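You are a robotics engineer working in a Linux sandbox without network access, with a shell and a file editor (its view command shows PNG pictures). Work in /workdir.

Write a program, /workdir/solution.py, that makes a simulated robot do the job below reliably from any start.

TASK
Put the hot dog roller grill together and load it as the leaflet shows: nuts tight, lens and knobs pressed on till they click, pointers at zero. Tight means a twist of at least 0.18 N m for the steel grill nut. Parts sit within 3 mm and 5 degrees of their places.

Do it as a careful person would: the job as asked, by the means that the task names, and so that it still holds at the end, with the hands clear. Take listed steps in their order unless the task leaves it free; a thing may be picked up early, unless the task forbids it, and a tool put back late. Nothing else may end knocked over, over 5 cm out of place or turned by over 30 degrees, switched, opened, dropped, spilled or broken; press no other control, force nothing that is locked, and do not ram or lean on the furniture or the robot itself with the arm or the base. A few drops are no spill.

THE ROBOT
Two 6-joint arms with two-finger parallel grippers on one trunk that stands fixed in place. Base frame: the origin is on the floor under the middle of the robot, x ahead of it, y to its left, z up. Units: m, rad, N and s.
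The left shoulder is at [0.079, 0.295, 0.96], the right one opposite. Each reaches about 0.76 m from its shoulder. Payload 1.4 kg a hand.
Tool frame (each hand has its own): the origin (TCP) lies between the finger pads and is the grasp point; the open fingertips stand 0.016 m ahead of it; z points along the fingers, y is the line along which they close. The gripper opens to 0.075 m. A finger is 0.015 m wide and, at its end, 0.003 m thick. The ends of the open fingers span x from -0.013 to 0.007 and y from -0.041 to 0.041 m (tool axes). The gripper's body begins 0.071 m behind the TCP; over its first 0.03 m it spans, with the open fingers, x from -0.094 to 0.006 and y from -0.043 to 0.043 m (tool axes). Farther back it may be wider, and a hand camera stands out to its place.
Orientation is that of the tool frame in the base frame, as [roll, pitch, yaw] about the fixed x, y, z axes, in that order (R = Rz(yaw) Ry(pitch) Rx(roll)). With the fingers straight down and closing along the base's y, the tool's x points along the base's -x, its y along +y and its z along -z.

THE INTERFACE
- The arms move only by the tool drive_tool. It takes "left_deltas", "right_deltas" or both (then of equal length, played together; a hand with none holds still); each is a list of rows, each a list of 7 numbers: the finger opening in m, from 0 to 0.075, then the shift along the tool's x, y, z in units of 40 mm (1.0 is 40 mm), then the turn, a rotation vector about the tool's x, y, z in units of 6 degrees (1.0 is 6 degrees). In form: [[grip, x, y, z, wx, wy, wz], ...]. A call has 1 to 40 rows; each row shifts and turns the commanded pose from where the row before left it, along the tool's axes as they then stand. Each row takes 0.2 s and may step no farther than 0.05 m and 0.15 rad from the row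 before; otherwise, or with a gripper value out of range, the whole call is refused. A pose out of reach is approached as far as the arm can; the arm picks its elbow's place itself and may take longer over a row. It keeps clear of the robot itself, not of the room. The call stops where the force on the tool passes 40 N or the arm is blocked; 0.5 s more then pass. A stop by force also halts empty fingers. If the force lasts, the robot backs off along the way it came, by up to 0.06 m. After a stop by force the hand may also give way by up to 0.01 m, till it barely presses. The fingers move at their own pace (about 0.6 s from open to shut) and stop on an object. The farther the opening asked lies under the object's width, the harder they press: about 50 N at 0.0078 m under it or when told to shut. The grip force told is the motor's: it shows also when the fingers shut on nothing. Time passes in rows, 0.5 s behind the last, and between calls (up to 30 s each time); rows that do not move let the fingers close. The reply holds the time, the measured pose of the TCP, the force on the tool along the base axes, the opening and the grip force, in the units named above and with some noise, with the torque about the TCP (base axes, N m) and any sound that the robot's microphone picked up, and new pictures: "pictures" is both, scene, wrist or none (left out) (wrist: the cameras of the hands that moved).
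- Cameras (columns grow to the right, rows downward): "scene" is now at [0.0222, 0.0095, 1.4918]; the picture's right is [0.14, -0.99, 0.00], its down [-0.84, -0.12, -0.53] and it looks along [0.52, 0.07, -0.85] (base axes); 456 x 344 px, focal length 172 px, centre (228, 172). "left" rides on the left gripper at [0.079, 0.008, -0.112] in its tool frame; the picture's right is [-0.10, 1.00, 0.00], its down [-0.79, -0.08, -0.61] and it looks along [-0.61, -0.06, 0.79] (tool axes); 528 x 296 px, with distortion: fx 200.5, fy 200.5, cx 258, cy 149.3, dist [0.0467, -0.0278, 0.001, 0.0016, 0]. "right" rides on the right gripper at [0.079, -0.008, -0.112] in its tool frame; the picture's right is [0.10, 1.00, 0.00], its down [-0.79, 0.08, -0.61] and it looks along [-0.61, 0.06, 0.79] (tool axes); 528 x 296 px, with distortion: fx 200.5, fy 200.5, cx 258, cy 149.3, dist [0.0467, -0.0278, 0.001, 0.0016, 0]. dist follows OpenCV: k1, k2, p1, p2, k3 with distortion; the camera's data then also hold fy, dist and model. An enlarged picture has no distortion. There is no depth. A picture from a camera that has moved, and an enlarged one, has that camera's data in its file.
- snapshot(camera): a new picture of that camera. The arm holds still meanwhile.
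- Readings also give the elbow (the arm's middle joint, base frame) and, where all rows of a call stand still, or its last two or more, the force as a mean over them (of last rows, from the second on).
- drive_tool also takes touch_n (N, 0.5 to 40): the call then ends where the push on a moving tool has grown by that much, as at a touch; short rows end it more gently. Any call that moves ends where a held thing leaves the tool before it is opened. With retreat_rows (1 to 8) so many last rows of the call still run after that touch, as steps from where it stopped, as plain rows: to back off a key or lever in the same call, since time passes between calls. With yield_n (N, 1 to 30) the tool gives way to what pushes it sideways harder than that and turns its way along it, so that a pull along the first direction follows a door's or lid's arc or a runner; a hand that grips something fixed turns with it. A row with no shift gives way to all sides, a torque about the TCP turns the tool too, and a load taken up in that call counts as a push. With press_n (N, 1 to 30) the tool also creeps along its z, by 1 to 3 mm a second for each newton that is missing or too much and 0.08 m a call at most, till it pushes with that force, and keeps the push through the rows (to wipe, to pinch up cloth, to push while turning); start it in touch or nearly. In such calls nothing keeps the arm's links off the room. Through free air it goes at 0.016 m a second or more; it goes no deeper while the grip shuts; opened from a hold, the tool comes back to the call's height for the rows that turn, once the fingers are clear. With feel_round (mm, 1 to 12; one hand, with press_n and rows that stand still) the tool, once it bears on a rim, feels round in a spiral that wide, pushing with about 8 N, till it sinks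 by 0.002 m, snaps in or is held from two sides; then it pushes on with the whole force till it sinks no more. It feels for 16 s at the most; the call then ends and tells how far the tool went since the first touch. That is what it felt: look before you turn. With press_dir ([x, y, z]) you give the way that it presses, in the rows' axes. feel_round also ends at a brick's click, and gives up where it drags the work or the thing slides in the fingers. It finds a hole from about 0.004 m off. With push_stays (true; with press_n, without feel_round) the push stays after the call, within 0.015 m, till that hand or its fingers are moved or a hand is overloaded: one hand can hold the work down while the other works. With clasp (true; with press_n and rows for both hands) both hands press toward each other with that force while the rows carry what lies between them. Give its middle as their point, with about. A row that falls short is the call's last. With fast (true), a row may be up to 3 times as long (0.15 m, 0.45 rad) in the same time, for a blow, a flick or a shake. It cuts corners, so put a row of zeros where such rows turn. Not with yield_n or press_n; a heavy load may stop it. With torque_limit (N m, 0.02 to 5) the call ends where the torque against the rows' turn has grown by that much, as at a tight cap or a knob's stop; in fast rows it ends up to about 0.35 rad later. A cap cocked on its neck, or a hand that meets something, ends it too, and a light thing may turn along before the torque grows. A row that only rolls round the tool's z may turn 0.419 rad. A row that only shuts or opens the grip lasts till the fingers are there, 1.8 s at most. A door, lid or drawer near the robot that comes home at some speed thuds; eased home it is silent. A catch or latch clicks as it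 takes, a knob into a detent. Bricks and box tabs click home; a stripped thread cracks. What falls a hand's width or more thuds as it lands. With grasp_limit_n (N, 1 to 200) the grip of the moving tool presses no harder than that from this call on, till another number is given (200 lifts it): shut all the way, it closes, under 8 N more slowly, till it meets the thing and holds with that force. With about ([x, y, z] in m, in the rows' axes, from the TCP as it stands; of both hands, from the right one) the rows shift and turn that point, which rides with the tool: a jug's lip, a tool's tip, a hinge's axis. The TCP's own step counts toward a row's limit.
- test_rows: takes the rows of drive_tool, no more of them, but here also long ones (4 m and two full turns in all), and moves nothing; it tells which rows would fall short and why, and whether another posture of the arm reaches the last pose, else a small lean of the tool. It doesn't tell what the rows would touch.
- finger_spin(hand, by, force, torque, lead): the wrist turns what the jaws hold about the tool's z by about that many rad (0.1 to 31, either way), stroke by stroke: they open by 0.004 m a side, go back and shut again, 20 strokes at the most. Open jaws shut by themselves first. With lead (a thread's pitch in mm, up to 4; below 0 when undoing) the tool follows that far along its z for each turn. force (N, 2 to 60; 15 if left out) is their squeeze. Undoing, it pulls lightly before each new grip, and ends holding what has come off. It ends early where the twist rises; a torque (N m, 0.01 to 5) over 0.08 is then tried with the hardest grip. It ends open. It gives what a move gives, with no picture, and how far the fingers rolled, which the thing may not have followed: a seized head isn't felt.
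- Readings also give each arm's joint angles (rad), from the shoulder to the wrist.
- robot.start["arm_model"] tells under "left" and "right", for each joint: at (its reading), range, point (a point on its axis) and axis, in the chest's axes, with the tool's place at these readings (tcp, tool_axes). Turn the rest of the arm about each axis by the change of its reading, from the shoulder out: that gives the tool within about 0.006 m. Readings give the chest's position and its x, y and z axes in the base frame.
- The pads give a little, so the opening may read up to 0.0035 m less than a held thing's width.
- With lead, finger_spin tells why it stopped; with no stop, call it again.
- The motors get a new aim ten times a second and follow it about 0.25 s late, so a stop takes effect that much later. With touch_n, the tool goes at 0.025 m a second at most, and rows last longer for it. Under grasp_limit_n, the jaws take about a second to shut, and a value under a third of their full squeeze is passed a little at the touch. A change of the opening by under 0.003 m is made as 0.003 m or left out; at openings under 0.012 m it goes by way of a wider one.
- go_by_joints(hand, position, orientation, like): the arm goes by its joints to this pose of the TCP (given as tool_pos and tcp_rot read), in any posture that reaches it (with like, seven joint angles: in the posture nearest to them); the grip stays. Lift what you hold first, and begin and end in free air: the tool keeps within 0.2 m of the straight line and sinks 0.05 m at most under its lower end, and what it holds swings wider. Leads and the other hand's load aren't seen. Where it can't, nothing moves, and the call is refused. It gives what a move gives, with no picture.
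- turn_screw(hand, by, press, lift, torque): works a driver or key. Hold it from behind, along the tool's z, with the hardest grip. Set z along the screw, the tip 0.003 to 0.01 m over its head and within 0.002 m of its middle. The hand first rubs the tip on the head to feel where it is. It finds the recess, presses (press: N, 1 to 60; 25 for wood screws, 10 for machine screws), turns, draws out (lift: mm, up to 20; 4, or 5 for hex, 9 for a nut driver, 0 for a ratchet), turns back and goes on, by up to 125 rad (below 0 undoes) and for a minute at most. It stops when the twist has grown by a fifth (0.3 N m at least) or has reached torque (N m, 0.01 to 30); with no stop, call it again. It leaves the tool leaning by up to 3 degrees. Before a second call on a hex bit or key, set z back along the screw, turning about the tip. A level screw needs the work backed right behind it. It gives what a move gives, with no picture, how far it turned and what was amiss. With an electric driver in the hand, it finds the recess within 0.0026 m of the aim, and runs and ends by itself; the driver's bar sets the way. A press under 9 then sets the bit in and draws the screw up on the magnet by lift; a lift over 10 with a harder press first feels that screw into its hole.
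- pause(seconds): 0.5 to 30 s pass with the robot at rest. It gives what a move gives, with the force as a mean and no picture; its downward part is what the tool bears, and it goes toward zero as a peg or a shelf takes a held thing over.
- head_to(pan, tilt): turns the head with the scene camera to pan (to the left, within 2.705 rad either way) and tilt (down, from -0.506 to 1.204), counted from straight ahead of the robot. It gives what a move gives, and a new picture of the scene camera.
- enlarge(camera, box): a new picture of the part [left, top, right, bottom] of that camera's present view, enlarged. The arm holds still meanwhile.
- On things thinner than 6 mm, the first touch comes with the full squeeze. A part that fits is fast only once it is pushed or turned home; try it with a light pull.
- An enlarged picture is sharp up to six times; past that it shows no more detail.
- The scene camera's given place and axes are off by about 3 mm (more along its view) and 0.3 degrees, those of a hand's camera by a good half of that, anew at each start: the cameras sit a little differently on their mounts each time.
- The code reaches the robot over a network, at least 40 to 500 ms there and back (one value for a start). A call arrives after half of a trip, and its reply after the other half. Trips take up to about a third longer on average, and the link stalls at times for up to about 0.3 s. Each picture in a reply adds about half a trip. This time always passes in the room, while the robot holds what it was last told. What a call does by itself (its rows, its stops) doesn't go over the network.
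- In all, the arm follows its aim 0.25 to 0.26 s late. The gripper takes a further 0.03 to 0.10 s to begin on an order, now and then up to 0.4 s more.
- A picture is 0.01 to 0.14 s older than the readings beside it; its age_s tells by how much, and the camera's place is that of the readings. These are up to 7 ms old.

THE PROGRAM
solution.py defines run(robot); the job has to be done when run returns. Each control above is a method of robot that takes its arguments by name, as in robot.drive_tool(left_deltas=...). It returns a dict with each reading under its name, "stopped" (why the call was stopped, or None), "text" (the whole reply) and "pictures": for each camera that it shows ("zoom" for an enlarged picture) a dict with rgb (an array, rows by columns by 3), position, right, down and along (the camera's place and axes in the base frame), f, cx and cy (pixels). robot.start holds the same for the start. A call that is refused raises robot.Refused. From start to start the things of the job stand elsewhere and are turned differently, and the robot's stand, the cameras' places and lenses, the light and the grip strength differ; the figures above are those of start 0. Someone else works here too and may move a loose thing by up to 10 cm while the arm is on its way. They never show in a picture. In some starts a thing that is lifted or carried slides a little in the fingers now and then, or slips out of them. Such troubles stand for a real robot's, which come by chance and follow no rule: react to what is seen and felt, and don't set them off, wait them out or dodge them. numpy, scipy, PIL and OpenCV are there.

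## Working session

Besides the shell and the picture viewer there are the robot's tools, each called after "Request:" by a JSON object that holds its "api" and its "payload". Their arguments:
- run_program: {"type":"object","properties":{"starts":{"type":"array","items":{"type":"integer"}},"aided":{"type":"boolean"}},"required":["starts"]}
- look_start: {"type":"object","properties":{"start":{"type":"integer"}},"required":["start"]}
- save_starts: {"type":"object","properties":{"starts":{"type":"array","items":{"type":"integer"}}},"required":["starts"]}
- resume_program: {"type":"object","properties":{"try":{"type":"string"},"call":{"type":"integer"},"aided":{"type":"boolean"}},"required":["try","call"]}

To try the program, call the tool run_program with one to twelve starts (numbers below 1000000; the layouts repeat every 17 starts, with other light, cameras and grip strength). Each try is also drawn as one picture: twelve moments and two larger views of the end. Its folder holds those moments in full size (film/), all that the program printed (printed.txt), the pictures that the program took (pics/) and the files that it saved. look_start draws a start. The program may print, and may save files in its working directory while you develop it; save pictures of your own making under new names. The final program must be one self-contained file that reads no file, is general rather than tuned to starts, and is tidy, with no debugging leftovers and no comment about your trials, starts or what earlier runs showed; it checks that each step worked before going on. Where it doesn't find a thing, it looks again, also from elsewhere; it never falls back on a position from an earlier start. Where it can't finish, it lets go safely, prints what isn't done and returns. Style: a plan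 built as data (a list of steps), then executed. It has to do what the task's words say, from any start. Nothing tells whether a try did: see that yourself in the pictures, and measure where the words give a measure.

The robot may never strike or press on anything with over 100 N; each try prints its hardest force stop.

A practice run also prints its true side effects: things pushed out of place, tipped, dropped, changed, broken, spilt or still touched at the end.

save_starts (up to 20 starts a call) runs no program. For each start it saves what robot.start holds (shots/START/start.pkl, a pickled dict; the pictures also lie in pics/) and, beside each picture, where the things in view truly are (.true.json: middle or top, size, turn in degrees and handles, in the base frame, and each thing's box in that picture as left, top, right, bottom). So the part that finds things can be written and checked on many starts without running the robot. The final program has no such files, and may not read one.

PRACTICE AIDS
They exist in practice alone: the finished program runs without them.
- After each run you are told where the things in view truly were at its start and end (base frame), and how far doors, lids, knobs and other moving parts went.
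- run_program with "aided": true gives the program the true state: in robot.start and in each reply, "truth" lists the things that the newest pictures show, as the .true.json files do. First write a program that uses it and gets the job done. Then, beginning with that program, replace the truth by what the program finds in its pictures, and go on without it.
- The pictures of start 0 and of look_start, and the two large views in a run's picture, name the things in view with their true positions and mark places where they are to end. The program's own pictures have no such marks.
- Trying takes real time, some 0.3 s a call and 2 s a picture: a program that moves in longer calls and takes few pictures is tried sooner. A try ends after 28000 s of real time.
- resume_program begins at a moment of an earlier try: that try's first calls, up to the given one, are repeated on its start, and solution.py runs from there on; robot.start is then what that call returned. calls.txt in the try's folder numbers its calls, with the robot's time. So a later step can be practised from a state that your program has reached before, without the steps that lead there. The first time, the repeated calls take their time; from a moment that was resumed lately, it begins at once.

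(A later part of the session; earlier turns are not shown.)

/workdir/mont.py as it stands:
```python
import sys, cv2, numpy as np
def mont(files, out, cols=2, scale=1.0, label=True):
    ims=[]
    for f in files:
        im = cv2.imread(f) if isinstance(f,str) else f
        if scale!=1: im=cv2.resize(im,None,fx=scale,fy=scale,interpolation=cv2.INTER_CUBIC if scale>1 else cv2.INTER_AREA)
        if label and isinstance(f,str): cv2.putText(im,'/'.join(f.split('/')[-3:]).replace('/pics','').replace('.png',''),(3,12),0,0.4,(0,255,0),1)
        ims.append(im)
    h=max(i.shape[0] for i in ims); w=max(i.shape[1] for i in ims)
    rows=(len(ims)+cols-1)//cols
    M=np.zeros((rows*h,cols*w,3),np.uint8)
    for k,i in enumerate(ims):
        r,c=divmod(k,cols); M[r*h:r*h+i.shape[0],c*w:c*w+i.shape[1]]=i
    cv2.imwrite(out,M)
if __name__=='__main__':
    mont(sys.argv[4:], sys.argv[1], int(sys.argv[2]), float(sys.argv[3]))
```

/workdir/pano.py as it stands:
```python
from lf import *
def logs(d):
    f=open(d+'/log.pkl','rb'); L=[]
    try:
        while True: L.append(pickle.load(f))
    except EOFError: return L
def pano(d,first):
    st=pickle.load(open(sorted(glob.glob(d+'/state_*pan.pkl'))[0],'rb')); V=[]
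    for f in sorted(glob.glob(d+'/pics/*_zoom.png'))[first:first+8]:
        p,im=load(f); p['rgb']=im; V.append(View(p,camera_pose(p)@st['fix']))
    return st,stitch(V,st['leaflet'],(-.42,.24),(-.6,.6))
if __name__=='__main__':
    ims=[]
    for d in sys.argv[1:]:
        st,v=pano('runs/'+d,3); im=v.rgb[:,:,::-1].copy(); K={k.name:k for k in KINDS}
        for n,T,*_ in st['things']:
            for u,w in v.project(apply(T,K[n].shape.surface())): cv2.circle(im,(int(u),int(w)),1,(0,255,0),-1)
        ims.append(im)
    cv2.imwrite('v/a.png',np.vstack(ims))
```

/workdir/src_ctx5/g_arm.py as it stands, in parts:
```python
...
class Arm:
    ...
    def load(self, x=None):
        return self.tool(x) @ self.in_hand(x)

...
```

View /workdir/start0/pics/000_scene.png

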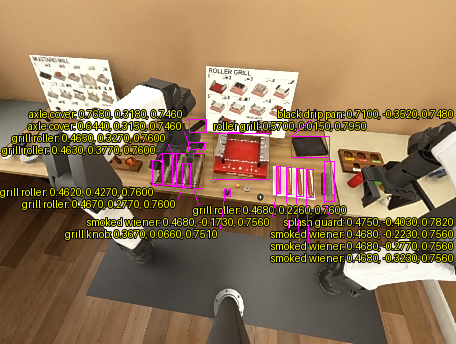

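```bash
cd /workdir && timeout 300 python3 panfit2.py | cut -c1-260; sed -n '/== STEP drip/,/== STEP roller 1/p' runs/017_start6/trace.txt | cut -c1-200
```

```text
017_start6 30 eye [168.32 -58.63  54.55] x+86z1:+0.06(0.9,121) x+86z16:-0.01(0.8,120) x-84z2:+0.11(1.0,32) x-86z16:-1.15(1.0,29) y+64z2:-1.17(0.8,55) y+65z16:-0.02(1.0,78) y-64z2:+1.43(0.1,9) y-65z16:+0.03(0.8,10)
017_start6 32 eye [171.9  -57.43  55.31] x+86z1:+0.05(1.0,105) x+86z16:-0.04(1.0,107) x-84z2:+0.68(0.9,29) x-86z16:-0.06(1.0,26) y+64z2:+0.01(1.0,45) y+65z16:+0.03(1.0,69) y-64z2:+1.68(0.1,7) y-65z16:+0.05(0.9,8)
017_start6 35 eye [171.25 -62.51  55.36] x+86z1:+0.03(0.9,104) x+86z16:-0.01(1.0,104) x-84z2:+0.73(0.9,29) x-86z16:-0.46(1.0,26) y+64z2:-0.06(1.0,47) y+65z16:+0.07(1.0,69) y-64z2:+1.55(0.2,13) y-65z16:+0.25(0.5,8)
017_start2 70 eye [154.39 -69.64  92.  ] x+86z1:+0.01(1.0,99) x+86z16:-0.01(1.0,106) x-84z2:+0.14(1.0,15) x-86z16:-0.22(1.0,14) y+64z2:-0.91(0.5,67) y+65z16:-0.01(1.0,78) y-65z1:-0.00(1.0,25) y-65z16:+0.01(0.9,20)
017_start2 72 eye [153.77 -70.81  89.25] x+86z1:-0.12(1.0,74) x+86z16:+0.22(1.0,79) x-84z2:-0.20(0.9,13) x-86z16:+0.27(1.0,10) y+64z2:+0.34(1.0,49) y+65z16:-1.40(1.0,58) y-65z1:-0.03(1.0,19) y-65z16:+0.06(0.9,16)
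017_start2 75 eye [155.59 -67.67  91.48] x+86z1:-0.21(1.0,74) x+86z16:+0.05(1.0,79) x-84z2:-0.04(0.9,13) x-86z16:+0.31(1.0,10) y+64z2:+0.12(1.0,49) y+65z16:-0.75(1.0,57) y-65z1:+0.61(1.0,19) y-65z16:-0.03(0.9,15)
017_start7 31 eye [133.04 -55.91  56.78] x+86z1:+0.03(1.0,16) x+86z16:-0.03(0.9,106) x-84z2:+0.79(0.9,39) x-86z16:-0.17(1.0,36) y+64z2:-1.25(0.7,72) y+65z16:-0.02(1.0,67) y-64z2:+0.03(0.7,30) y-65z16:+0.18(0.9,32)
017_start7 33 eye [132.28 -55.83  55.91] x+86z16:-0.02(1.0,68) x-84z2:+0.34(0.9,26) x-86z16:-0.36(1.0,24) y+64z2:-0.06(0.8,34) y+65z16:+0.04(1.0,32) y-64z2:-1.00(0.4,20) y-65z16:+0.00(0.9,21)
017_start7 38 eye [131.19 -55.84  55.2 ] x+86z16:-0.00(1.0,68) x-84z2:+0.10(0.9,26) x-86z16:-0.46(0.9,24) y+64z2:-0.27(0.8,35) y+65z16:+0.10(1.0,32) y-64z2:+0.41(0.6,21) y-65z16:+0.00(1.0,22)
#14 == STEP drip pan t 6 cpu 14
#15  swing r q [33 38 53 65 90 0] miss [2.0 1.2 -1.8 -0.2 -0.1 0.1] t 32
#16 SEE r fingers ok share 0.85 n 122 off [0.8 1.8 2.4 0.1 -0.2 -0.0] sd [0.20 0.14 0.23 0.14 0.20 0.28] tool [0.0 0.0 0.0 -0.0 -0.0 0.0] 0.2s
#17 SEE r grill ok share 0.61 n 443 off [-7.6 -6.3 -7.2 -0.4 1.7 -2.4] sd [0.43 0.36 0.50 0.22 0.19 0.14] tool [2.1 0.6 4.0 0.4 -1.7 2.3] 0.8s
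#18 SEE r grill ok share 0.66 n 815 off [-0.1 0.0 -0.2 0.1 0.3 0.1] sd [0.16 0.13 0.16 0.08 0.07 0.05] tool [-1.2 0.7 -0.1 -0.1 -0.3 -0.1] 0.7s
#19  swing r q [27 23 104 15 87 58] miss [1.0 -0.6 1.5 0.3 -0.2 -0.3] t 39
#20 SEE r grill ok share 0.62 n 754 off [1.8 3.1 -0.0 0.3 -0.1 0.2] sd [0.16 0.10 0.12 0.07 0.08 0.06] tool [-1.7 -1.8 0.4 -0.2 0.1 -0.1] 0.7s
#21  swing r q [37 41 64 51 92 -53] miss [-0.3 0.1 -1.2 -0.3 -0.1 0.3] t 45
#22 SEE r grill ok share 0.68 n 578 off [0.5 -1.3 0.7 -0.0 -0.1 0.0] sd [0.12 0.24 0.21 0.10 0.08 0.05] tool [-0.4 1.0 -0.7 0.1 0.0 0.0] 0.6s
#22 >> pick drip pan right cost 6.0 hold [36 -64 23] tilt 40 lean 0 [151.5 -323.4 0.2] yaw 21.2
#23  swing r q [2 61 57 25 78 -13] miss [0.6 -0.4 -4.8 0.2 0.4 0.1] t 51
#24 SEE r pan ok share 0.68 n 313 off [1.6 -0.5 -0.6 0.1 0.2 0.6] sd [0.22 0.11 0.15 0.12 0.08 0.11] tool [-0.2 -0.3 0.4 -0.0 -0.1 0.0] 0.4s
#25   mv r way [2 -3 -30] miss [2.2 -1.2 -2.7 -0.0 -0.4 0.2] lead [0 0 0] F [-3.4 0.0 -0.4] M [0.02 0.04 -0.01] w 22.3
#26   mv r way [2 -1 -23] miss [-1.5 -1.1 -3.0 0.0 0.3 0.3] lead [2 -1 -2] F [1.3 -0.1 0.6] M [0.01 0.02 0.02] w 22.3
#27   mv r way [-2 -1 -3] miss [-1.2 -0.4 -0.6 0.0 0.3 -0.2] lead [0 -2 -4] F [-1.5 0.2 0.6] M [-0.03 -0.06 0.00] w 22.3
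#28  jaws r 0.0 -> 2.2 f 51 moved [0.5 -0.2 -0.7 -0.0 -0.2 -0.1] F [-0.2 0.5 2.1]
#29   mv r way [-0 0 35] miss [2.3 0.1 7.2 -0.0 -1.0 -0.1] lead [0 0 0] F [-2.3 0.6 -1.3] M [0.07 0.04 0.05] w 2.2
#30 SEE r pan ok share 0.63 n 368 off [0.8 1.2 0.1 0.2 0.3 0.2] sd [0.25 0.16 0.13 0.10 0.06 0.18] tool [0.0 0.1 -0.0 0.0 0.0 0.0] 0.4s
#31  swing r q [23 58 47 58 54 -58] miss [7.4 5.1 8.8 1.6 -2.2 0.7] t 67
#32 SEE r pan ok share 0.72 n 325 off [0.2 1.2 -0.5 -0.0 -0.1 -0.2] sd [0.17 0.21 0.13 0.07 0.08 0.14] tool [0.0 -0.0 -0.0 -0.0 -0.0 -0.0] 0.4s
#32 SEE r grill ok share 0.63 n 464 off [-0.2 1.2 1.5 0.2 -0.1 0.2] sd [0.12 0.17 0.15 0.09 0.05 0.05] tool [0.2 -0.5 -1.3 -0.2 0.1 -0.2] 0.4s
#33   mv r way [2 2 -11] miss [-0.1 0.2 -3.2 0.2 0.1 0.3] lead [0 0 0] F [0.6 0.1 -1.1] M [-0.05 0.11 -0.03] w 2.2
#34   mv r way [-0 0 -9] miss [0.9 -0.8 1.1 -0.1 -0.1 -0.1] lead [-0 0 -3] F [-3.6 -0.9 -1.6] M [-0.10 0.07 -0.04] w 2.2
#35 SEE r pan ok share 0.76 n 316 off [0.1 0.1 0.0 0.1 0.0 -0.1] sd [0.15 0.20 0.12 0.07 0.07 0.12] tool [0.0 -0.0 -0.0 0.0 -0.0 -0.0] 0.3s
#35 SEE r grill ok share 0.64 n 481 off [-0.2 0.0 0.2 0.1 -0.0 -0.0] sd [0.13 0.14 0.13 0.07 0.04 0.05] tool [0.1 0.1 -0.1 -0.1 -0.0 0.0] 0.4s
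#36   mv r way [1 -1 -1] miss [0.5 -0.9 -0.8 -0.0 -0.0 -0.0] lead [-0 0 -3] F [0.3 -0.5 -0.8] M [-0.10 0.12 -0.01] w 2.2
#37   mv r way [0 -1 -1] miss [0.6 -1.0 -0.5 -0.0 -0.1 -0.1] lead [0 -0 -3] F [0.0 1.5 -1.6] M [-0.05 0.10 0.00] w 2.2
#38   mv r way [1 -1 -0] miss [0.3 -0.1 0.9 -0.1 -0.1 -0.2] lead [1 -1 -3] F [-1.0 -0.5 -1.5] M [-0.06 0.09 0.03] w 2.2
#39   mv r way [0 -0 -9] miss [-0.4 -0.1 1.1 0.0 -0.2 -0.1] lead [1 -1 -3] F [0.8 1.5 -2.2] M [-0.06 0.10 0.00] w 2.2 push [0.0 0.0 0.0]
#40   mv r way [-0 -0 -7] miss [-0.4 -0.1 0.1 -0.0 -0.0 -0.2] lead [1 -1 -3] F [-1.9 -1.1 -0.8] M [-0.04 0.10 0.00] w 2.2 push [-0.0 -0.0 -0.0]
#41   mv r way [-0 -0 -7] miss [-1.0 -0.3 0.4 -0.1 -0.0 -0.1] lead [1 -1 -3] F [-0.1 -0.9 -0.8] M [-0.03 0.08 -0.01] w 2.2 push [-0.0 -0.0 -0.0]
#42   mv r way [-1 -0 -7] miss [-1.4 -0.5 -1.7 -0.2 0.2 -0.2] lead [1 -1 -3] F [-0.1 0.1 -1.9] M [-0.08 0.13 -0.02] w 2.2 push [-0.0 -0.0 -0.0]
#43   mv r way [-1 -1 -7] miss [-1.0 -0.5 0.2 -0.2 0.1 -0.1] lead [1 -1 -3] F [1.0 0.1 -1.9] M [-0.08 0.11 -0.02] w 2.2 push [-0.0 -0.0 -0.0]
#44   mv r way [-1 -1 -5] miss [-0.8 -0.4 0.6 -0.2 0.1 -0.1] lead [1 -1 -3] F [0.7 -0.2 -2.0] M [-0.09 0.10 0.03] w 2.2 push [-0.0 -0.0 -0.0]
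#45   mv r way [-1 -0 1] miss [-0.9 0.1 0.9 -0.1 0.3 -0.1] lead [1 -1 -3] F [0.8 1.0 1.5] M [-0.26 0.15 0.00] w 2.2 push [-0.0 -0.0 -1.2]
#46   mv r way [-1 0 1] miss [-1.1 0.0 1.2 -0.0 0.2 -0.0] lead [1 -1 -3] F [-1.2 -0.4 2.0] M [-0.21 0.10 -0.01] w 2.2 push [-0.0 -0.0 -2.4]
#46 << lower True [27.7 0.0 44.0] yaw -90.0
#48  jaws r 22.0 -> 22.3 f 0 moved [5.6 -0.2 2.4 -0.4 -1.2 -0.1] F [-0.3 0.2 0.8]
#49   mv r way [-1 -0 35] miss [0.3 0.3 5.5 0.1 -0.4 -0.0] lead [0 0 0] F [-2.5 -1.2 0.9] M [-0.03 0.00 -0.02] w 22.3
#50 SEE r grill ok share 0.63 n 595 off [-1.1 0.5 -0.5 -0.1 0.2 -0.0] sd [0.10 0.12 0.10 0.06 0.04 0.04] tool [0.9 -0.5 0.4 0.0 -0.2 0.0] 0.6s
#50 << check drip pan share 0.68 n 126 off [-0.1 0.7 0.3 0.2 -0.3 -0.2] sd [0.17 1.16 0.33 0.21 0.39 0.19]
#50 == STEP roller 1 t 92 cpu 21
```

```bash
cd /workdir && python3 - <<'E'
import json
for t in json.load(open('shots/0/pics/000_scene.true.json'))['things']:
    if 'pan' in t['name'] or 'grill' in t['name'] and 'roller g' in t['name']: print(t)
E
python3 mont.py v/a.png 2 1.0 runs/017_start6/o_0024*pan.jpg runs/017_start6/o_0030_pan.jpg runs/017_start6/o_0035_pan.jpg runs/017_start6/o_0050_check.jpg; ls runs/01[56]*/z_* | head -20
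```

```text
{'name': 'roller grill', 'centre': [0.57, 0.015, 0.795], 'size': [0.264, 0.215, 0.111], 'yaw': -90.0, 'tilt': 0, 'foot_top_z': [0.74, 0.851], 'box': [213, 133, 269, 179]}
{'name': 'black drip pan', 'centre': [0.71, -0.352, 0.748], 'size': [0.172, 0.13, 0.016], 'yaw': -79.0, 'tilt': 0, 'foot_top_z': [0.74, 0.756], 'box': [291, 136, 329, 157]}
runs/016_start10/z_0085_nut.jpg
runs/016_start10/z_0092_nut.jpg
runs/016_start10/z_0103_nut.jpg
runs/016_start10/z_0114_nut.jpg
runs/016_start10/z_0125_nut.jpg
runs/016_start10/z_0135_nut.jpg
runs/016_start10/z_0146_nut.jpg
runs/016_start10/z_0156_nut.jpg
runs/016_start10/z_0167_nut.jpg
runs/016_start10/z_0178_nut.jpg
runs/016_start10/z_0189_nut.jpg
runs/016_start10/z_0200_nut.jpg
runs/016_start10/z_0211_nut.jpg
runs/016_start10/z_0222_nut.jpg
runs/016_start10/z_0232_nut.jpg
runs/016_start10/z_0243_nut.jpg
runs/016_start10/z_0254_nut.jpg
runs/016_start10/z_0263_end.jpg
runs/016_start11/z_0048_press.jpg
runs/016_start7/z_0051_press.jpg
```

View /workdir/v/a.png

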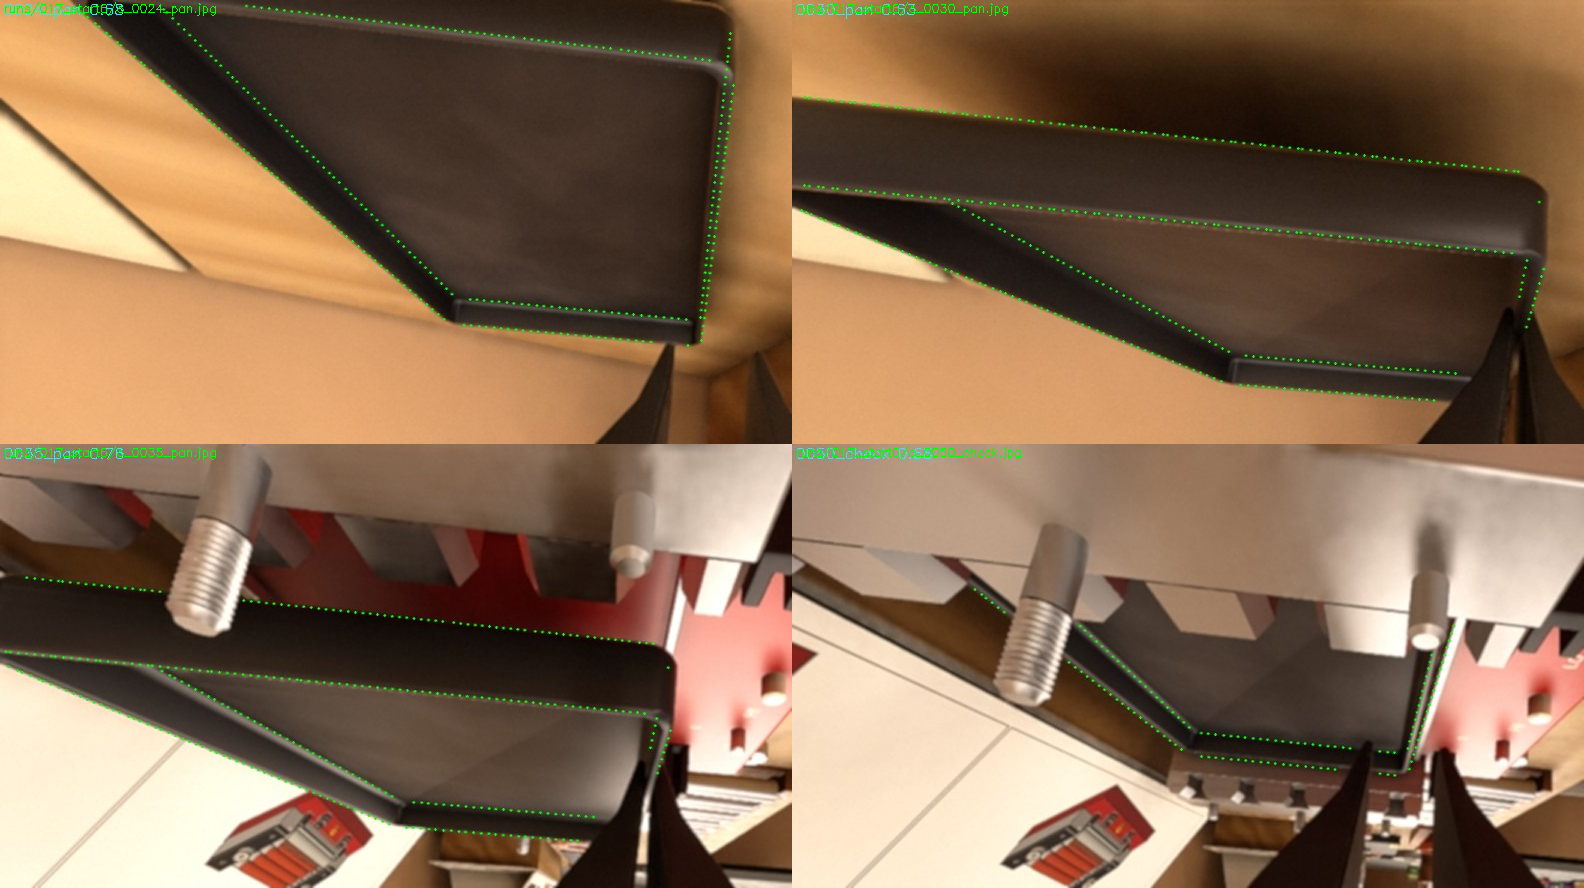

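```bash
cd /workdir && for d in runs/012_*; do echo $d $(stat -c '%y' $d/log.pkl | cut -c12-19) $(stat -c '%w' $d/log.pkl | cut -c12-19) $(tail -1 $d/calls.txt); done; sed -n '/== STEP left nut/,/== STEP right nut/p' runs/017_start6/trace.txt | sed -n '28,75p' | cut -c1-190; grep ' fo ' runs/017_start6/trace.txt | awk 'NR%2==1' | head -30 | sed 's/miss.*F/F/' | cut -c1-100
```

```text
runs/012_start0 19:20:23 19:20:01 13 13.1 s enlarge
runs/012_start1 19:19:45 19:19:22 13 11.4 s enlarge
runs/012_start10 19:19:51 19:19:29 13 9.6 s enlarge
runs/012_start12 19:19:06 19:18:45 13 9.2 s enlarge
runs/012_start13 19:20:25 19:20:05 13 12.4 s enlarge
runs/012_start15 19:19:08 19:18:42 13 12.8 s enlarge
runs/012_start2 19:19:50 19:19:26 13 12.5 s enlarge
runs/012_start3 19:19:08 19:18:46 13 9.6 s enlarge
runs/012_start5 19:20:24 19:19:59 13 16.8 s enlarge
runs/012_start6 19:19:14 19:18:45 13 15.4 s enlarge
runs/012_start7 19:19:50 19:19:29 13 10.5 s enlarge
#330   mv l way [0 0 -3] miss [0.2 0.4 0.6 0.1 0.4 0.4] lead [1 2 5] F [-0.5 1.1 0.4] M [0.05 0.02 -0.03] w 28.8 push [-0.0 -0.0 -2.4]
#330 << lower True [26.5 111.5 102.5] yaw -10.4
#332  jaws l 43.5 -> 44.0 f 0 moved [0.0 -0.0 -0.3 0.0 -0.0 -0.0] F [0.5 -1.1 0.0]
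#333   mv l way [0 0 35] miss [1.0 -0.5 6.8 -0.2 -0.5 0.0] lead [0 0 0] F [-1.2 -0.1 -1.6] M [0.01 0.02 -0.01] w 44.0
#334 SEE l grill ok share 0.83 n 61 off [0.6 -0.7 0.8 -0.1 -0.1 -0.0] sd [1.05 0.30 0.91 0.13 0.17 0.14] tool [-0.3 0.5 -0.6 0.1 0.1 0.0] 0.1s
#334 << check nut share 0.63 n 122 off [0.1 0.0 -0.6 0.1 -0.1 0.0] sd [0.33 0.16 0.19 0.43 0.30 2.00]
#335  swing l q [25 61 35 64 125 56] miss [0.9 0.8 -1.3 0.2 0.2 -0.2] t 626
#336 SEE l grill ok share 0.56 n 40 off [0.2 -0.0 0.2 -0.0 -0.0 -0.0] sd [0.77 0.46 0.68 0.18 0.12 0.15] tool [-0.1 0.0 -0.2 0.0 0.0 0.0] 0.4s
#337   mv l way [0 -0 -31] miss [-0.9 0.8 -4.2 0.3 0.7 -0.1] lead [0 0 0] F [-0.4 0.3 0.1] M [0.02 0.06 0.00] w 49.8
#338   mv l way [-1 1 -4] miss [0.9 0.0 1.3 -0.0 -0.0 -0.0] lead [-1 1 -3] F [-0.8 0.0 0.5] M [-0.01 0.01 0.03] w 49.8
#339  jaws l 0.0 -> 29.0 f 14 moved [-0.3 0.3 -1.1 0.1 0.1 0.0] F [1.1 -1.1 1.3]
#340   fo l 22 miss [1.7 0.3 0.6 -0.7 -0.3 -0.6] F [-3.5 1.0 2.3] M [-0.04 0.02 0.02] w 28.8 f 13
#342  jaws l 50.0 -> 49.8 f 0 moved [0.3 0.2 -0.1 0.1 -0.1 0.0] F [0.3 -0.4 0.7]
#343   fo l 11 miss [0.9 0.3 -0.5 0.2 0.1 -0.1] F [-0.2 -0.1 0.0] M [-0.02 -0.04 0.01] w 49.8 f 0
#344   mv l way [1 -0 -0] miss [0.3 -0.2 -1.0 0.3 -0.0 0.1] lead [0 0 0] F [-2.9 1.6 -1.1] M [0.01 -0.03 0.00] w 49.8
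#345  jaws l 0.0 -> 29.5 f 14 moved [-0.0 1.0 -1.0 0.3 -0.2 0.3] F [-1.0 1.7 0.3]
#346   fo l 22 miss [1.8 -0.0 0.4 -0.7 -0.1 -0.7] F [-1.4 0.1 1.3] M [-0.02 0.19 0.05] w 29.5 f 14
#348  jaws l 50.0 -> 49.6 f 0 moved [0.2 0.1 0.4 0.0 -0.1 0.1] F [0.5 -0.2 -0.3]
#349   fo l 11 miss [2.0 -0.4 0.0 0.3 0.2 0.1] F [-1.8 1.1 0.4] M [-0.04 -0.03 -0.01] w 49.6 f 0
#350   mv l way [2 -1 0] miss [1.6 -0.2 -1.8 0.3 0.3 0.1] lead [0 0 0] F [0.0 0.6 -0.1] M [0.02 0.02 -0.01] w 49.6
#351   mv l way [2 -0 -2] miss [-0.4 0.2 -0.2 0.2 0.2 -0.3] lead [1 -0 -1] F [-0.7 1.3 0.3] M [0.01 0.02 0.01] w 49.6
#352  jaws l 0.0 -> 29.3 f 15 moved [-0.6 0.2 -2.4 0.6 0.5 0.1] F [0.3 -0.2 0.5]
#353   fo l 22 miss [0.7 -0.3 0.4 -0.6 -0.2 -0.7] F [1.9 0.6 0.6] M [-0.01 0.13 0.04] w 29.3 f 14
#355  jaws l 50.0 -> 50.3 f 0 moved [0.1 -0.2 -0.6 -0.0 0.1 -0.0] F [0.0 -1.1 -0.8]
#356   fo l 11 miss [-0.4 -0.6 -0.6 0.2 0.2 -0.2] F [-2.9 2.2 -1.0] M [0.01 0.01 0.01] w 50.3 f 0
#357   mv l way [0 -1 -1] miss [0.7 -0.2 -0.5 0.3 0.1 0.0] lead [0 0 0] F [-3.1 3.0 0.2] M [-0.04 0.00 -0.04] w 50.3
#358  jaws l 0.0 -> 29.3 f 14 moved [-0.6 -0.7 -0.1 0.2 -0.2 0.2] F [-2.8 0.6 1.0]
#359   fo l 22 miss [1.0 0.5 0.3 -0.3 0.2 -0.9] F [-1.3 0.5 1.4] M [-0.07 0.13 0.05] w 29.3 f 14
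#361  jaws l 50.0 -> 50.3 f 0 moved [-0.2 0.8 -1.5 0.2 -0.0 0.1] F [1.2 -0.5 0.4]
#362   fo l 11 miss [1.0 -0.6 -1.6 0.1 0.2 0.0] F [-0.3 -0.3 0.1] M [-0.03 0.00 0.00] w 50.3 f 0
#363   mv l way [1 -1 -2] miss [1.8 0.4 -1.2 -0.0 0.1 0.0] lead [0 0 0] F [-1.6 1.6 -1.0] M [0.01 -0.02 -0.03] w 50.3
#364   mv l way [2 0 -1] miss [0.3 0.5 -0.2 0.0 0.3 0.1] lead [1 0 -1] F [-1.3 1.0 0.2] M [0.00 -0.01 0.06] w 50.3
#365  jaws l 0.0 -> 29.5 f 14 moved [-0.2 0.6 -1.3 0.3 0.3 0.2] F [0.6 -0.8 0.3]
#366   fo l 22 miss [1.5 2.0 1.2 -0.5 -0.2 -0.6] F [-4.3 0.2 1.6] M [-0.02 -0.08 0.05] w 29.5 f 14
#368  jaws l 50.0 -> 49.6 f 0 moved [-0.5 -0.1 -1.1 -0.0 0.1 -0.1] F [-1.2 0.3 0.2]
#369   fo l 11 miss [0.9 -2.4 -0.8 0.1 0.2 -0.1] F [-3.1 2.3 -0.2] M [-0.03 -0.04 0.02] w 49.6 f 0
#370   mv l way [1 -3 -1] miss [1.8 0.5 -1.7 0.2 0.2 0.1] lead [0 0 0] F [-1.1 0.8 0.0] M [0.00 0.03 -0.05] w 49.6
#371   mv l way [2 1 -2] miss [-0.8 0.9 -0.5 0.1 0.3 -0.0] lead [1 0 -1] F [2.2 -0.7 0.0] M [0.00 0.00 0.00] w 49.6
#372  jaws l 0.0 -> 28.8 f 14 moved [-0.5 1.2 -2.2 0.4 0.3 0.4] F [-0.6 0.0 -0.1]
#373   fo l 22 miss [0.9 0.3 0.7 -0.4 -0.1 -0.9] F [-1.8 0.4 0.9] M [-0.10 0.19 0.02] w 28.8 f 15
#375  jaws l 50.0 -> 49.8 f 0 moved [-1.8 0.9 -3.5 0.3 0.4 0.2] F [0.8 -0.7 0.1]
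#376   fo l 11 miss [0.4 0.1 -2.9 -0.0 0.6 0.3] F [0.6 0.2 -0.4] M [0.00 0.00 -0.03] w 49.8 f 0
#377   mv l way [1 -1 -3] miss [1.8 0.2 -1.2 0.1 0.5 0.1] lead [0 0 0] F [-2.0 1.1 -0.6] M [0.03 -0.02 0.01] w 49.8
#378   mv l way [2 0 -1] miss [-0.3 0.9 -1.1 -0.0 0.1 -0.1] lead [1 0 -1] F [1.7 -0.8 0.1] M [-0.02 0.01 0.00] w 49.8
#379  jaws l 0.0 -> 29.5 f 15 moved [-0.8 1.0 -3.6 0.4 0.3 0.2] F [-1.2 0.8 0.0]
#380   fo l 22 miss [0.9 0.1 0.6 -0.4 -0.0 -0.6] F [1.4 0.2 1.1] M [-0.03 0.13 0.02] w 29.5 f 15
#382  jaws l 50.0 -> 50.5 f 0 moved [0.3 -0.2 0.3 -0.1 -0.1 0.1] F [-0.2 0.2 0.4]
#383   fo l 11 miss [0.6 -1.4 -0.7 0.2 0.5 -0.1] F [-2.7 2.3 -0.4] M [0.03 -0.02 -0.03] w 50.5 f 0
#340   fo l 22 F [-3.5 1.0 2.3] M [-0.04 0.02 0.02] w 28.8 f 13
#346   fo l 22 F [-1.4 0.1 1.3] M [-0.02 0.19 0.05] w 29.5 f 14
#353   fo l 22 F [1.9 0.6 0.6] M [-0.01 0.13 0.04] w 29.3 f 14
#359   fo l 22 F [-1.3 0.5 1.4] M [-0.07 0.13 0.05] w 29.3 f 14
#366   fo l 22 F [-4.3 0.2 1.6] M [-0.02 -0.08 0.05] w 29.5 f 14
#373   fo l 22 F [-1.8 0.4 0.9] M [-0.10 0.19 0.02] w 28.8 f 15
#380   fo l 22 F [1.4 0.2 1.1] M [-0.03 0.13 0.02] w 29.5 f 15
#387   fo l 22 F [-1.5 -0.1 0.6] M [-0.07 0.12 0.06] w 29.5 f 14
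#393   fo l 22 F [1.0 0.1 2.4] M [-0.03 0.16 0.02] w 28.8 f 12
#400   fo l 22 F [2.3 -1.2 1.4] M [-0.03 0.12 0.01] w 29.5 f 14
#406   fo l 22 F [-3.4 0.3 1.2] M [-0.08 0.05 0.05] w 28.8 f 12
#413   fo l 22 F [1.5 -0.1 1.8] M [-0.04 0.15 0.09] w 29.5 f 15
#420   fo l 22 F [-3.1 0.7 0.4] M [0.01 0.04 0.06] w 29.1 f 12
#426   fo l 22 F [-1.3 -0.6 0.6] M [-0.03 0.08 0.04] w 29.1 f 9
#432   fo l 22 F [-3.1 0.3 -0.1] M [-0.07 0.06 0.03] w 29.4 f 14
#438   fo l 22 F [1.6 -0.5 1.1] M [-0.07 0.19 0.09] w 28.8 f 12
#444   fo l 22 F [-2.5 1.1 0.3] M [-0.05 0.13 0.09] w 29.3 f 14
#451   fo l 22 F [-1.5 0.4 1.3] M [-0.05 0.03 0.03] w 29.4 f 8
#458   fo l 22 F [-2.7 -0.1 1.7] M [0.00 0.14 0.01] w 28.7 f 13
#464   fo l 22 F [1.5 -0.2 1.9] M [-0.01 0.04 0.07] w 29.4 f 14
#471   fo l 22 F [3.2 0.2 2.7] M [-0.01 0.02 0.04] w 28.8 f 8
#478   fo l 22 F [-4.2 -0.4 0.8] M [-0.01 -0.03 0.14] w 28.8 f 11
#493   fo l 22 F [-3.0 -1.0 0.8] M [-0.02 0.03 0.17] w 28.8 f 11
#501   fo l 22 F [-2.0 1.6 2.5] M [-0.04 -0.03 0.09] w 28.3 f 8
#508   fo l 22 F [-3.6 0.7 2.4] M [-0.02 -0.03 0.02] w 28.8 f 11
#515   fo l 22 F [-1.3 0.7 2.0] M [-0.01 0.02 0.06] w 28.1 f 8
#523   fo l 22 F [-3.0 -0.2 1.2] M [0.01 0.00 0.03] w 28.8 f 10
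#530   fo l 22 F [-1.7 0.1 0.9] M [0.00 0.04 0.06] w 28.3 f 9
#537   fo l 22 F [0.9 -0.7 0.2] M [-0.07 0.07 0.07] w 29.3 f 10
#544   fo l 22 F [-2.2 -0.1 0.9] M [-0.06 0.04 0.03] w 29.1 f 9
```

```bash
cd /workdir && cat exp/e12.py; cat runs/016_start10/printed.txt | cut -c1-220 | head -60; cat mock.py mock_more.py
```

```text
def nut_test(job,j):
    home=H(job,BED_X,j*STUD_Y,97); arm=take(job,NUT,home,lambda h:np.abs(np.arccos(-h[:,2,2])/DEG-35)<3); nut=arm.held
    hold=inv(arm.in_hand()); angles=np.arange(-180,180,5)*DEG; arm.held=None
    tools=home@turn(EZ,angles)@hold; c=rate_tools(job.scene,arm,tools,50,20,[nut],6); arm.held=nut
    mid=angles[np.argmax(arm.solve(tools)[1])]; rel=wrapped(angles-mid); ok=rel[np.isfinite(c)]; hi,lo=min(ok.max(),50*DEG),max(ok.min(),-50*DEG); say('range',F([ok.min()/DEG,ok.max()/DEG],0))
    goal=home@turn(EZ,mid+hi); checkpoint(job,'nutheld'); over=approach(job,arm,goal); h=NUT.entry+3
    for push in (0,1,2,3):
        miss=arm.move(over(h-5),0.003,push=-push*EZ); h=h-5-miss[2]/MM; say('push',push,f'h {h:.1f}')
    snap(job,arm,'nut',padded(arm.load()[:3,3],0.03)); checkpoint(job,'nuton')
    for k in range(16):
        hold=inv(arm.in_hand()); M=[]
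        for a,b in zip(np.linspace(hi,lo,4),np.linspace(hi,lo,4)[1:]):
            arm.follow(shifted(home,h*MM*EZ)@turn(EZ,mid+np.linspace(a,b,7)[1:])@hold,push=-2*EZ); L=inv(home)@arm.load(); h=L[2,3]/MM; M.append(arm.moment[2])
            log(N(),'turn',F(L[:3,3]*1e3),'lag',F(wrapped(heading(L)-mid-b)/DEG),'tilt',F(L[:2,2]/DEG),'F',F(arm.force),'M',F(arm.moment,2),f'w {arm.width*1e3:.1f}')
            if abs(arm.moment[2])>0.3: break
        tight=abs(arm.moment[2])>0.3
        nut.T=arm.load(); arm.held=None; arm.relax(); arm.jaws(0.052)
        arm.follow(shifted(home,h*MM*EZ)@turn(EZ,mid+np.linspace(b,hi,15)[1:])@hold)
        nut.T=shifted(home,h*MM*EZ); v=snap(job,arm,'nut',padded(nut.T[:3,3],0.035))
        fit=arm.observe(NUT.shape,lambda x:nut.T,[v],spread((0.3,0.3,2),(1,1,0.01)),job.screens(arm,[nut]),0.3)
        hs=(inv(home)@fit.T)[2,3]/MM if fit else h
        print(k,f'h {h:.1f} seen {hs:.1f} M',F(M,2)); h=hs
        if tight: break
        arm.settle(shifted(home,h*MM*EZ)@turn(EZ,mid+hi)@hold,1.5,1.2,1.5,3); arm.jaws(0,grasp_limit_n=20); arm.held=nut
    arm.held=None; arm.jaws(0.052); arm.move(arm.above(arm.tool(),0.04)); nut.placed=True
def press_test(job,kind,home):
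    arm=take(job,kind,home,lambda h:np.abs(np.arccos(-h[:,2,2])/DEG-12)<4); thing=arm.held; goal=goal_for(job,arm,home)
    over=approach(job,arm,goal); h=kind.entry+3; hs=[]
    for push in (0,1,2,3,5,7,10,13,16,19,22,25,28):
        miss=arm.move(over(max(h-5,0)),0.004,push=-push*EZ); h=max(h-5,0)-miss[2]/MM; hs.append(h)
        if 'click' in arm.reply['text']: say('click at',push); break
    say(kind.name,'h',F(hs)); snap(job,arm,'press',padded(arm.load()[:3,3],0.03)); job.release(arm); thing.placed=True; job.see_thing(arm,thing); say(show(job,thing.T))
def run(robot):
    n=which(robot); robot=Rec(robot); job=begin(robot); job.survey(); sc=job.scene
    say(n,[sum(t.kind is k for t in sc.things) for k in KINDS])
    if n in (10,5):
        home=H(job,BED_X,STUD_Y,WALL_Z); arm=take(job,COVER,home); t=arm.held; say(job.seat(arm,home)); job.release(arm); t.placed=True; checkpoint(job,'cover')
        nut_test(job,1)
    else:
        checkpoint(job,'surveyed')
        press_test(job,LENS,H(job,SHAFT_X,0,DECK_Z))
        for j in SIGNS: press_test(job,KNOB,H(job,SHAFT_X,j*SHAFT_Y,DECK_Z))
        home=H(job,BRACKET_X,0,DECK_Z,90); arm=take(job,GUARD,home); t=arm.held; say(job.seat(arm,home)); job.release(arm); t.placed=True; say(show(job,t.T))
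    for a in job.arms: job.travel(a,PARKED)
    hsnap(job,'end',padded(H(job,0,0,60)[:3,3],0.16))
10 [1, 4, 2, 5, 2, 2, 1, 1]
trouble the axle cover isn't in the hand
True
solution.py:190: RuntimeWarning: divide by zero encountered in scalar divide
  k = min(radius / norm(out), 1.0)
range [-50 55]
push 0 h 13.9
push 1 h 6.2
push 2 h 5.2
push 3 h 5.0
0 h 6.4 seen 6.2 M [0.02 0.03 0.05]
1 h 1.9 seen 4.4 M [0.03 0.03 0.06]
2 h 1.2 seen 4.1 M [-0.01 0.04 -0.02]
3 h 3.9 seen 4.6 M [0.04 0.03 0.02]
4 h 2.7 seen 4.0 M [0.04 0.01 0.05]
5 h 1.5 seen 2.9 M [0.06 0.01 0.05]
6 h 2.4 seen 3.7 M [0.05 0.01 0.04]
7 h 2.6 seen 3.3 M [0.04 0.02 0.04]
8 h -1.3 seen 1.7 M [0.07 0.04 0.06]
9 h 0.6 seen 1.8 M [0.04 0.06 -0.02]
10 h 1.7 seen 2.2 M [0.06 0.05 -0.05]
11 h 0.4 seen 1.6 M [0.03 0.06 0.07]
12 h -3.3 seen 0.1 M [0.05 0.06 0.00]
13 h 0.5 seen 0.9 M [0.02 0.03 0.07]
14 h -0.1 seen 0.5 M [0.02 0.03 -0.02]
15 h -4.5 seen -1.2 M [0.06 0.06 0.07]
"""kinematic stand-in: python3 mock.py START[:seed] ...  (runs the plan with perfect tracking and perfect sight)"""
import sys,os,pickle,json,glob,time,numpy as np,types
os.makedirs('/tmp/mock%d'%os.getpid(),exist_ok=True); os.chdir('/tmp/mock%d'%os.getpid())
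S=types.ModuleType('sol'); sys.modules['sol']=S; exec(compile(open('/workdir/lib.py').read(),'lib.py','exec'),S.__dict__)
globals().update({k:v for k,v in S.__dict__.items() if not k.startswith('__')})
class Robot:
    class Refused(Exception): pass
    def __init__(s,n):
        s.start=pickle.load(open(f'/workdir/shots/{n}/start.pkl','rb')); s.state={k:v for k,v in s.start.items() if k!='pictures'}; s.state.update(stopped=None,text='',pictures={}); s.job=None; s.worst=(1,'')
        s.T={h:pose(Rotation.from_euler('xyz',s.start[h+'_tcp_rot']).as_matrix(),s.start[h+'_tool_pos']) for h in SIDES}
    def drive_tool(s,**k):
        for h in SIDES:
            for r in k.get(h+'_deltas',[]):
                d=np.array(r[1:])*np.repeat((0.04,6*DEG),3); assert norm(d[:3])<=0.05 and norm(d[3:])<=0.15,d
                s.T[h]=s.T[h]@nudged(np.eye(4),d); s.state['t']+=0.2; t=s.job.thing
                s.state.update({h+'_tool_pos':s.T[h][:3,3].copy(),h+'_tcp_rot':Rotation.from_matrix(s.T[h][:3,:3]).as_euler('xyz'),h+'_gripper_width':r[0] or (t.kind.width*MM if t else 0),h+'_contact_force':np.zeros(3),h+'_moment':np.array([0,0,0.3]),h+'_gripper_force':50,'heard':'snap'})
        s.state['t']+=0.7; return dict(s.state)
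    def enlarge(s,**k): s.state['t']+=0.3; return dict(stopped=None,text='',pictures={'zoom':dict(s.start['pictures'][k['camera']],dist=None)})
def scene_of(n,seed):
    tr=json.load(open(f'/workdir/shots/{n}/pics/000_scene.true.json'))['things']
    g=[t for t in tr if t['name']=='roller grill'][0]; G=at(*g['centre'][:2],0.74)@turn(EZ,(g['yaw']+90)*DEG)
    sc=Scene(G,G@(at(.136,-.006)@turn(EZ,-5.8*DEG) if n==15 else at(.114,-.002))); K={'pan':PAN,'roller':ROLLER,'cover':COVER,'guard':GUARD,'wiener':WIENER,'nut':NUT,'knob':KNOB}
    for t in tr:
        k=K.get(t['name'].split()[-1])
        if k:
            T=at(*t['centre'][:2],0.74+k.rest*MM)@turn(EZ,(t['yaw']+90*(k in(COVER,KNOB)))*DEG); sc.things.append(Thing(k,T,spread(1,1)))
            if k.stand: sc.fixtures.append((k.stand,T))
    for k,x,y in ((LENS,-.17,0),(KNOB,-.19,-.06),(NUT,-.16,-.12)): sc.things.append(Thing(k,G@at(x,y)@turn(EZ,n*1.3),spread(1,1)))
    if seed:
        for t in sc.things:
            if t.kind in (PAN,COVER):
                for _ in range(200):
                    T=nudged(t.T,np.r_[RNG.uniform(-.04,.04,2),0,0,0,RNG.uniform(-1.57,1.57)])
                    if sc.room(t,T[None],0.01)[0]>0.008: t.T=T; break
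    return sc
def survey(self):
    for arm in self.arms: arm.swing([PARKED],0.035)
    self.scene=scene_of(START,SEED)
def observe(self,shape,place,views,*a,**k): return Fit(place(self.x),np.eye(6)*1e-8,0.8,100)
def find_again(self,t):
    for _ in range(20):
        T=nudged(t.T,np.r_[RNG.normal(size=2)*0.005,0,0,0,RNG.normal()*6*DEG])
        if self.scene.room(t,T[None],0.005)[0]>0: t.T=T; break
    return True
Job.survey=survey; Arm.observe=observe; Job.find_again=find_again; Arm.give=lambda s,q,w=None:np.zeros(6); S.locate=lambda shape,T,*a,**k:Fit(T,np.eye(6)*1e-8,0.8,100)
LINE=[]
def tr(name,f):
    g=getattr(Job,name)
    def h(self,p,*a): LINE.append(f(self,p)); return g(self,p,*a)
    setattr(Job,name,h)
def show(job,T): L=inv(job.scene.grill)@T; return f'({L[0,3]*1e3:.0f},{L[1,3]*1e3:.0f},{heading(L)/DEG%180:.0f})'
tr('pick',lambda j,g:f'{g.arm.side[0]}{g.cost:.0f}'); tr('pull',lambda j,p:f'PULL{"top" if p.push else ""}{show(j,p.thing.T)*VERB}{show(j,p.end)*VERB}'); tr('relay',lambda j,r:f'RELAY{"air"*r.in_air}{show(j,r.tool@inv(r.first.hold))*VERB}')
VERB=int(os.environ.get('VERB',0)); ONLY=os.environ.get('ONLY','').split(',')
if __name__=='__main__':
    for a in sys.argv[1:]:
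        START,SEED=(list(map(int,a.split(':')))+[0])[:2]; RNG=np.random.default_rng(START*100+SEED); robot=Robot(START); robot.job=job=Job(robot); job.survey(); LINE.clear(); t0=time.process_time(); last=None
        job.persist=lambda name,action,*args:action(*args)
        for step in make_plan():
            home=job.scene.grill@at(*np.multiply(step.place[:3],MM))@turn(EZ,step.place[3]*DEG)
            if step.kind is not last: LINE.append('|'+step.kind.name.split()[-1][:3]); last=step.kind
            try:
                if not any(w in step.name for w in ONLY): raise KeyError
                carry_out(job,step)
            except (Trouble,KeyError) as e:
                if isinstance(e,Trouble): LINE.append(f'**FAIL {e} {show(job,job.scene.loose(step.kind)[0].T)}**')
                t=job.scene.loose(step.kind)[0]; t.T,t.placed=home,True
                for arm in job.arms: arm.held=None
        print(a,' '.join(LINE),f't {robot.state["t"]:.0f} cpu {time.process_time()-t0:.0f}',flush=True)
S.refind=lambda job,thing:None
S.which=lambda r:START
S.hsnap=lambda *a:None
_d=Robot.drive_tool
def drive_tool(s,**k):
    r=_d(s,**k); r['left_gripper_force']=r['right_gripper_force']=50; return r
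Robot.drive_tool=drive_tool; Robot.shut=0.04
```

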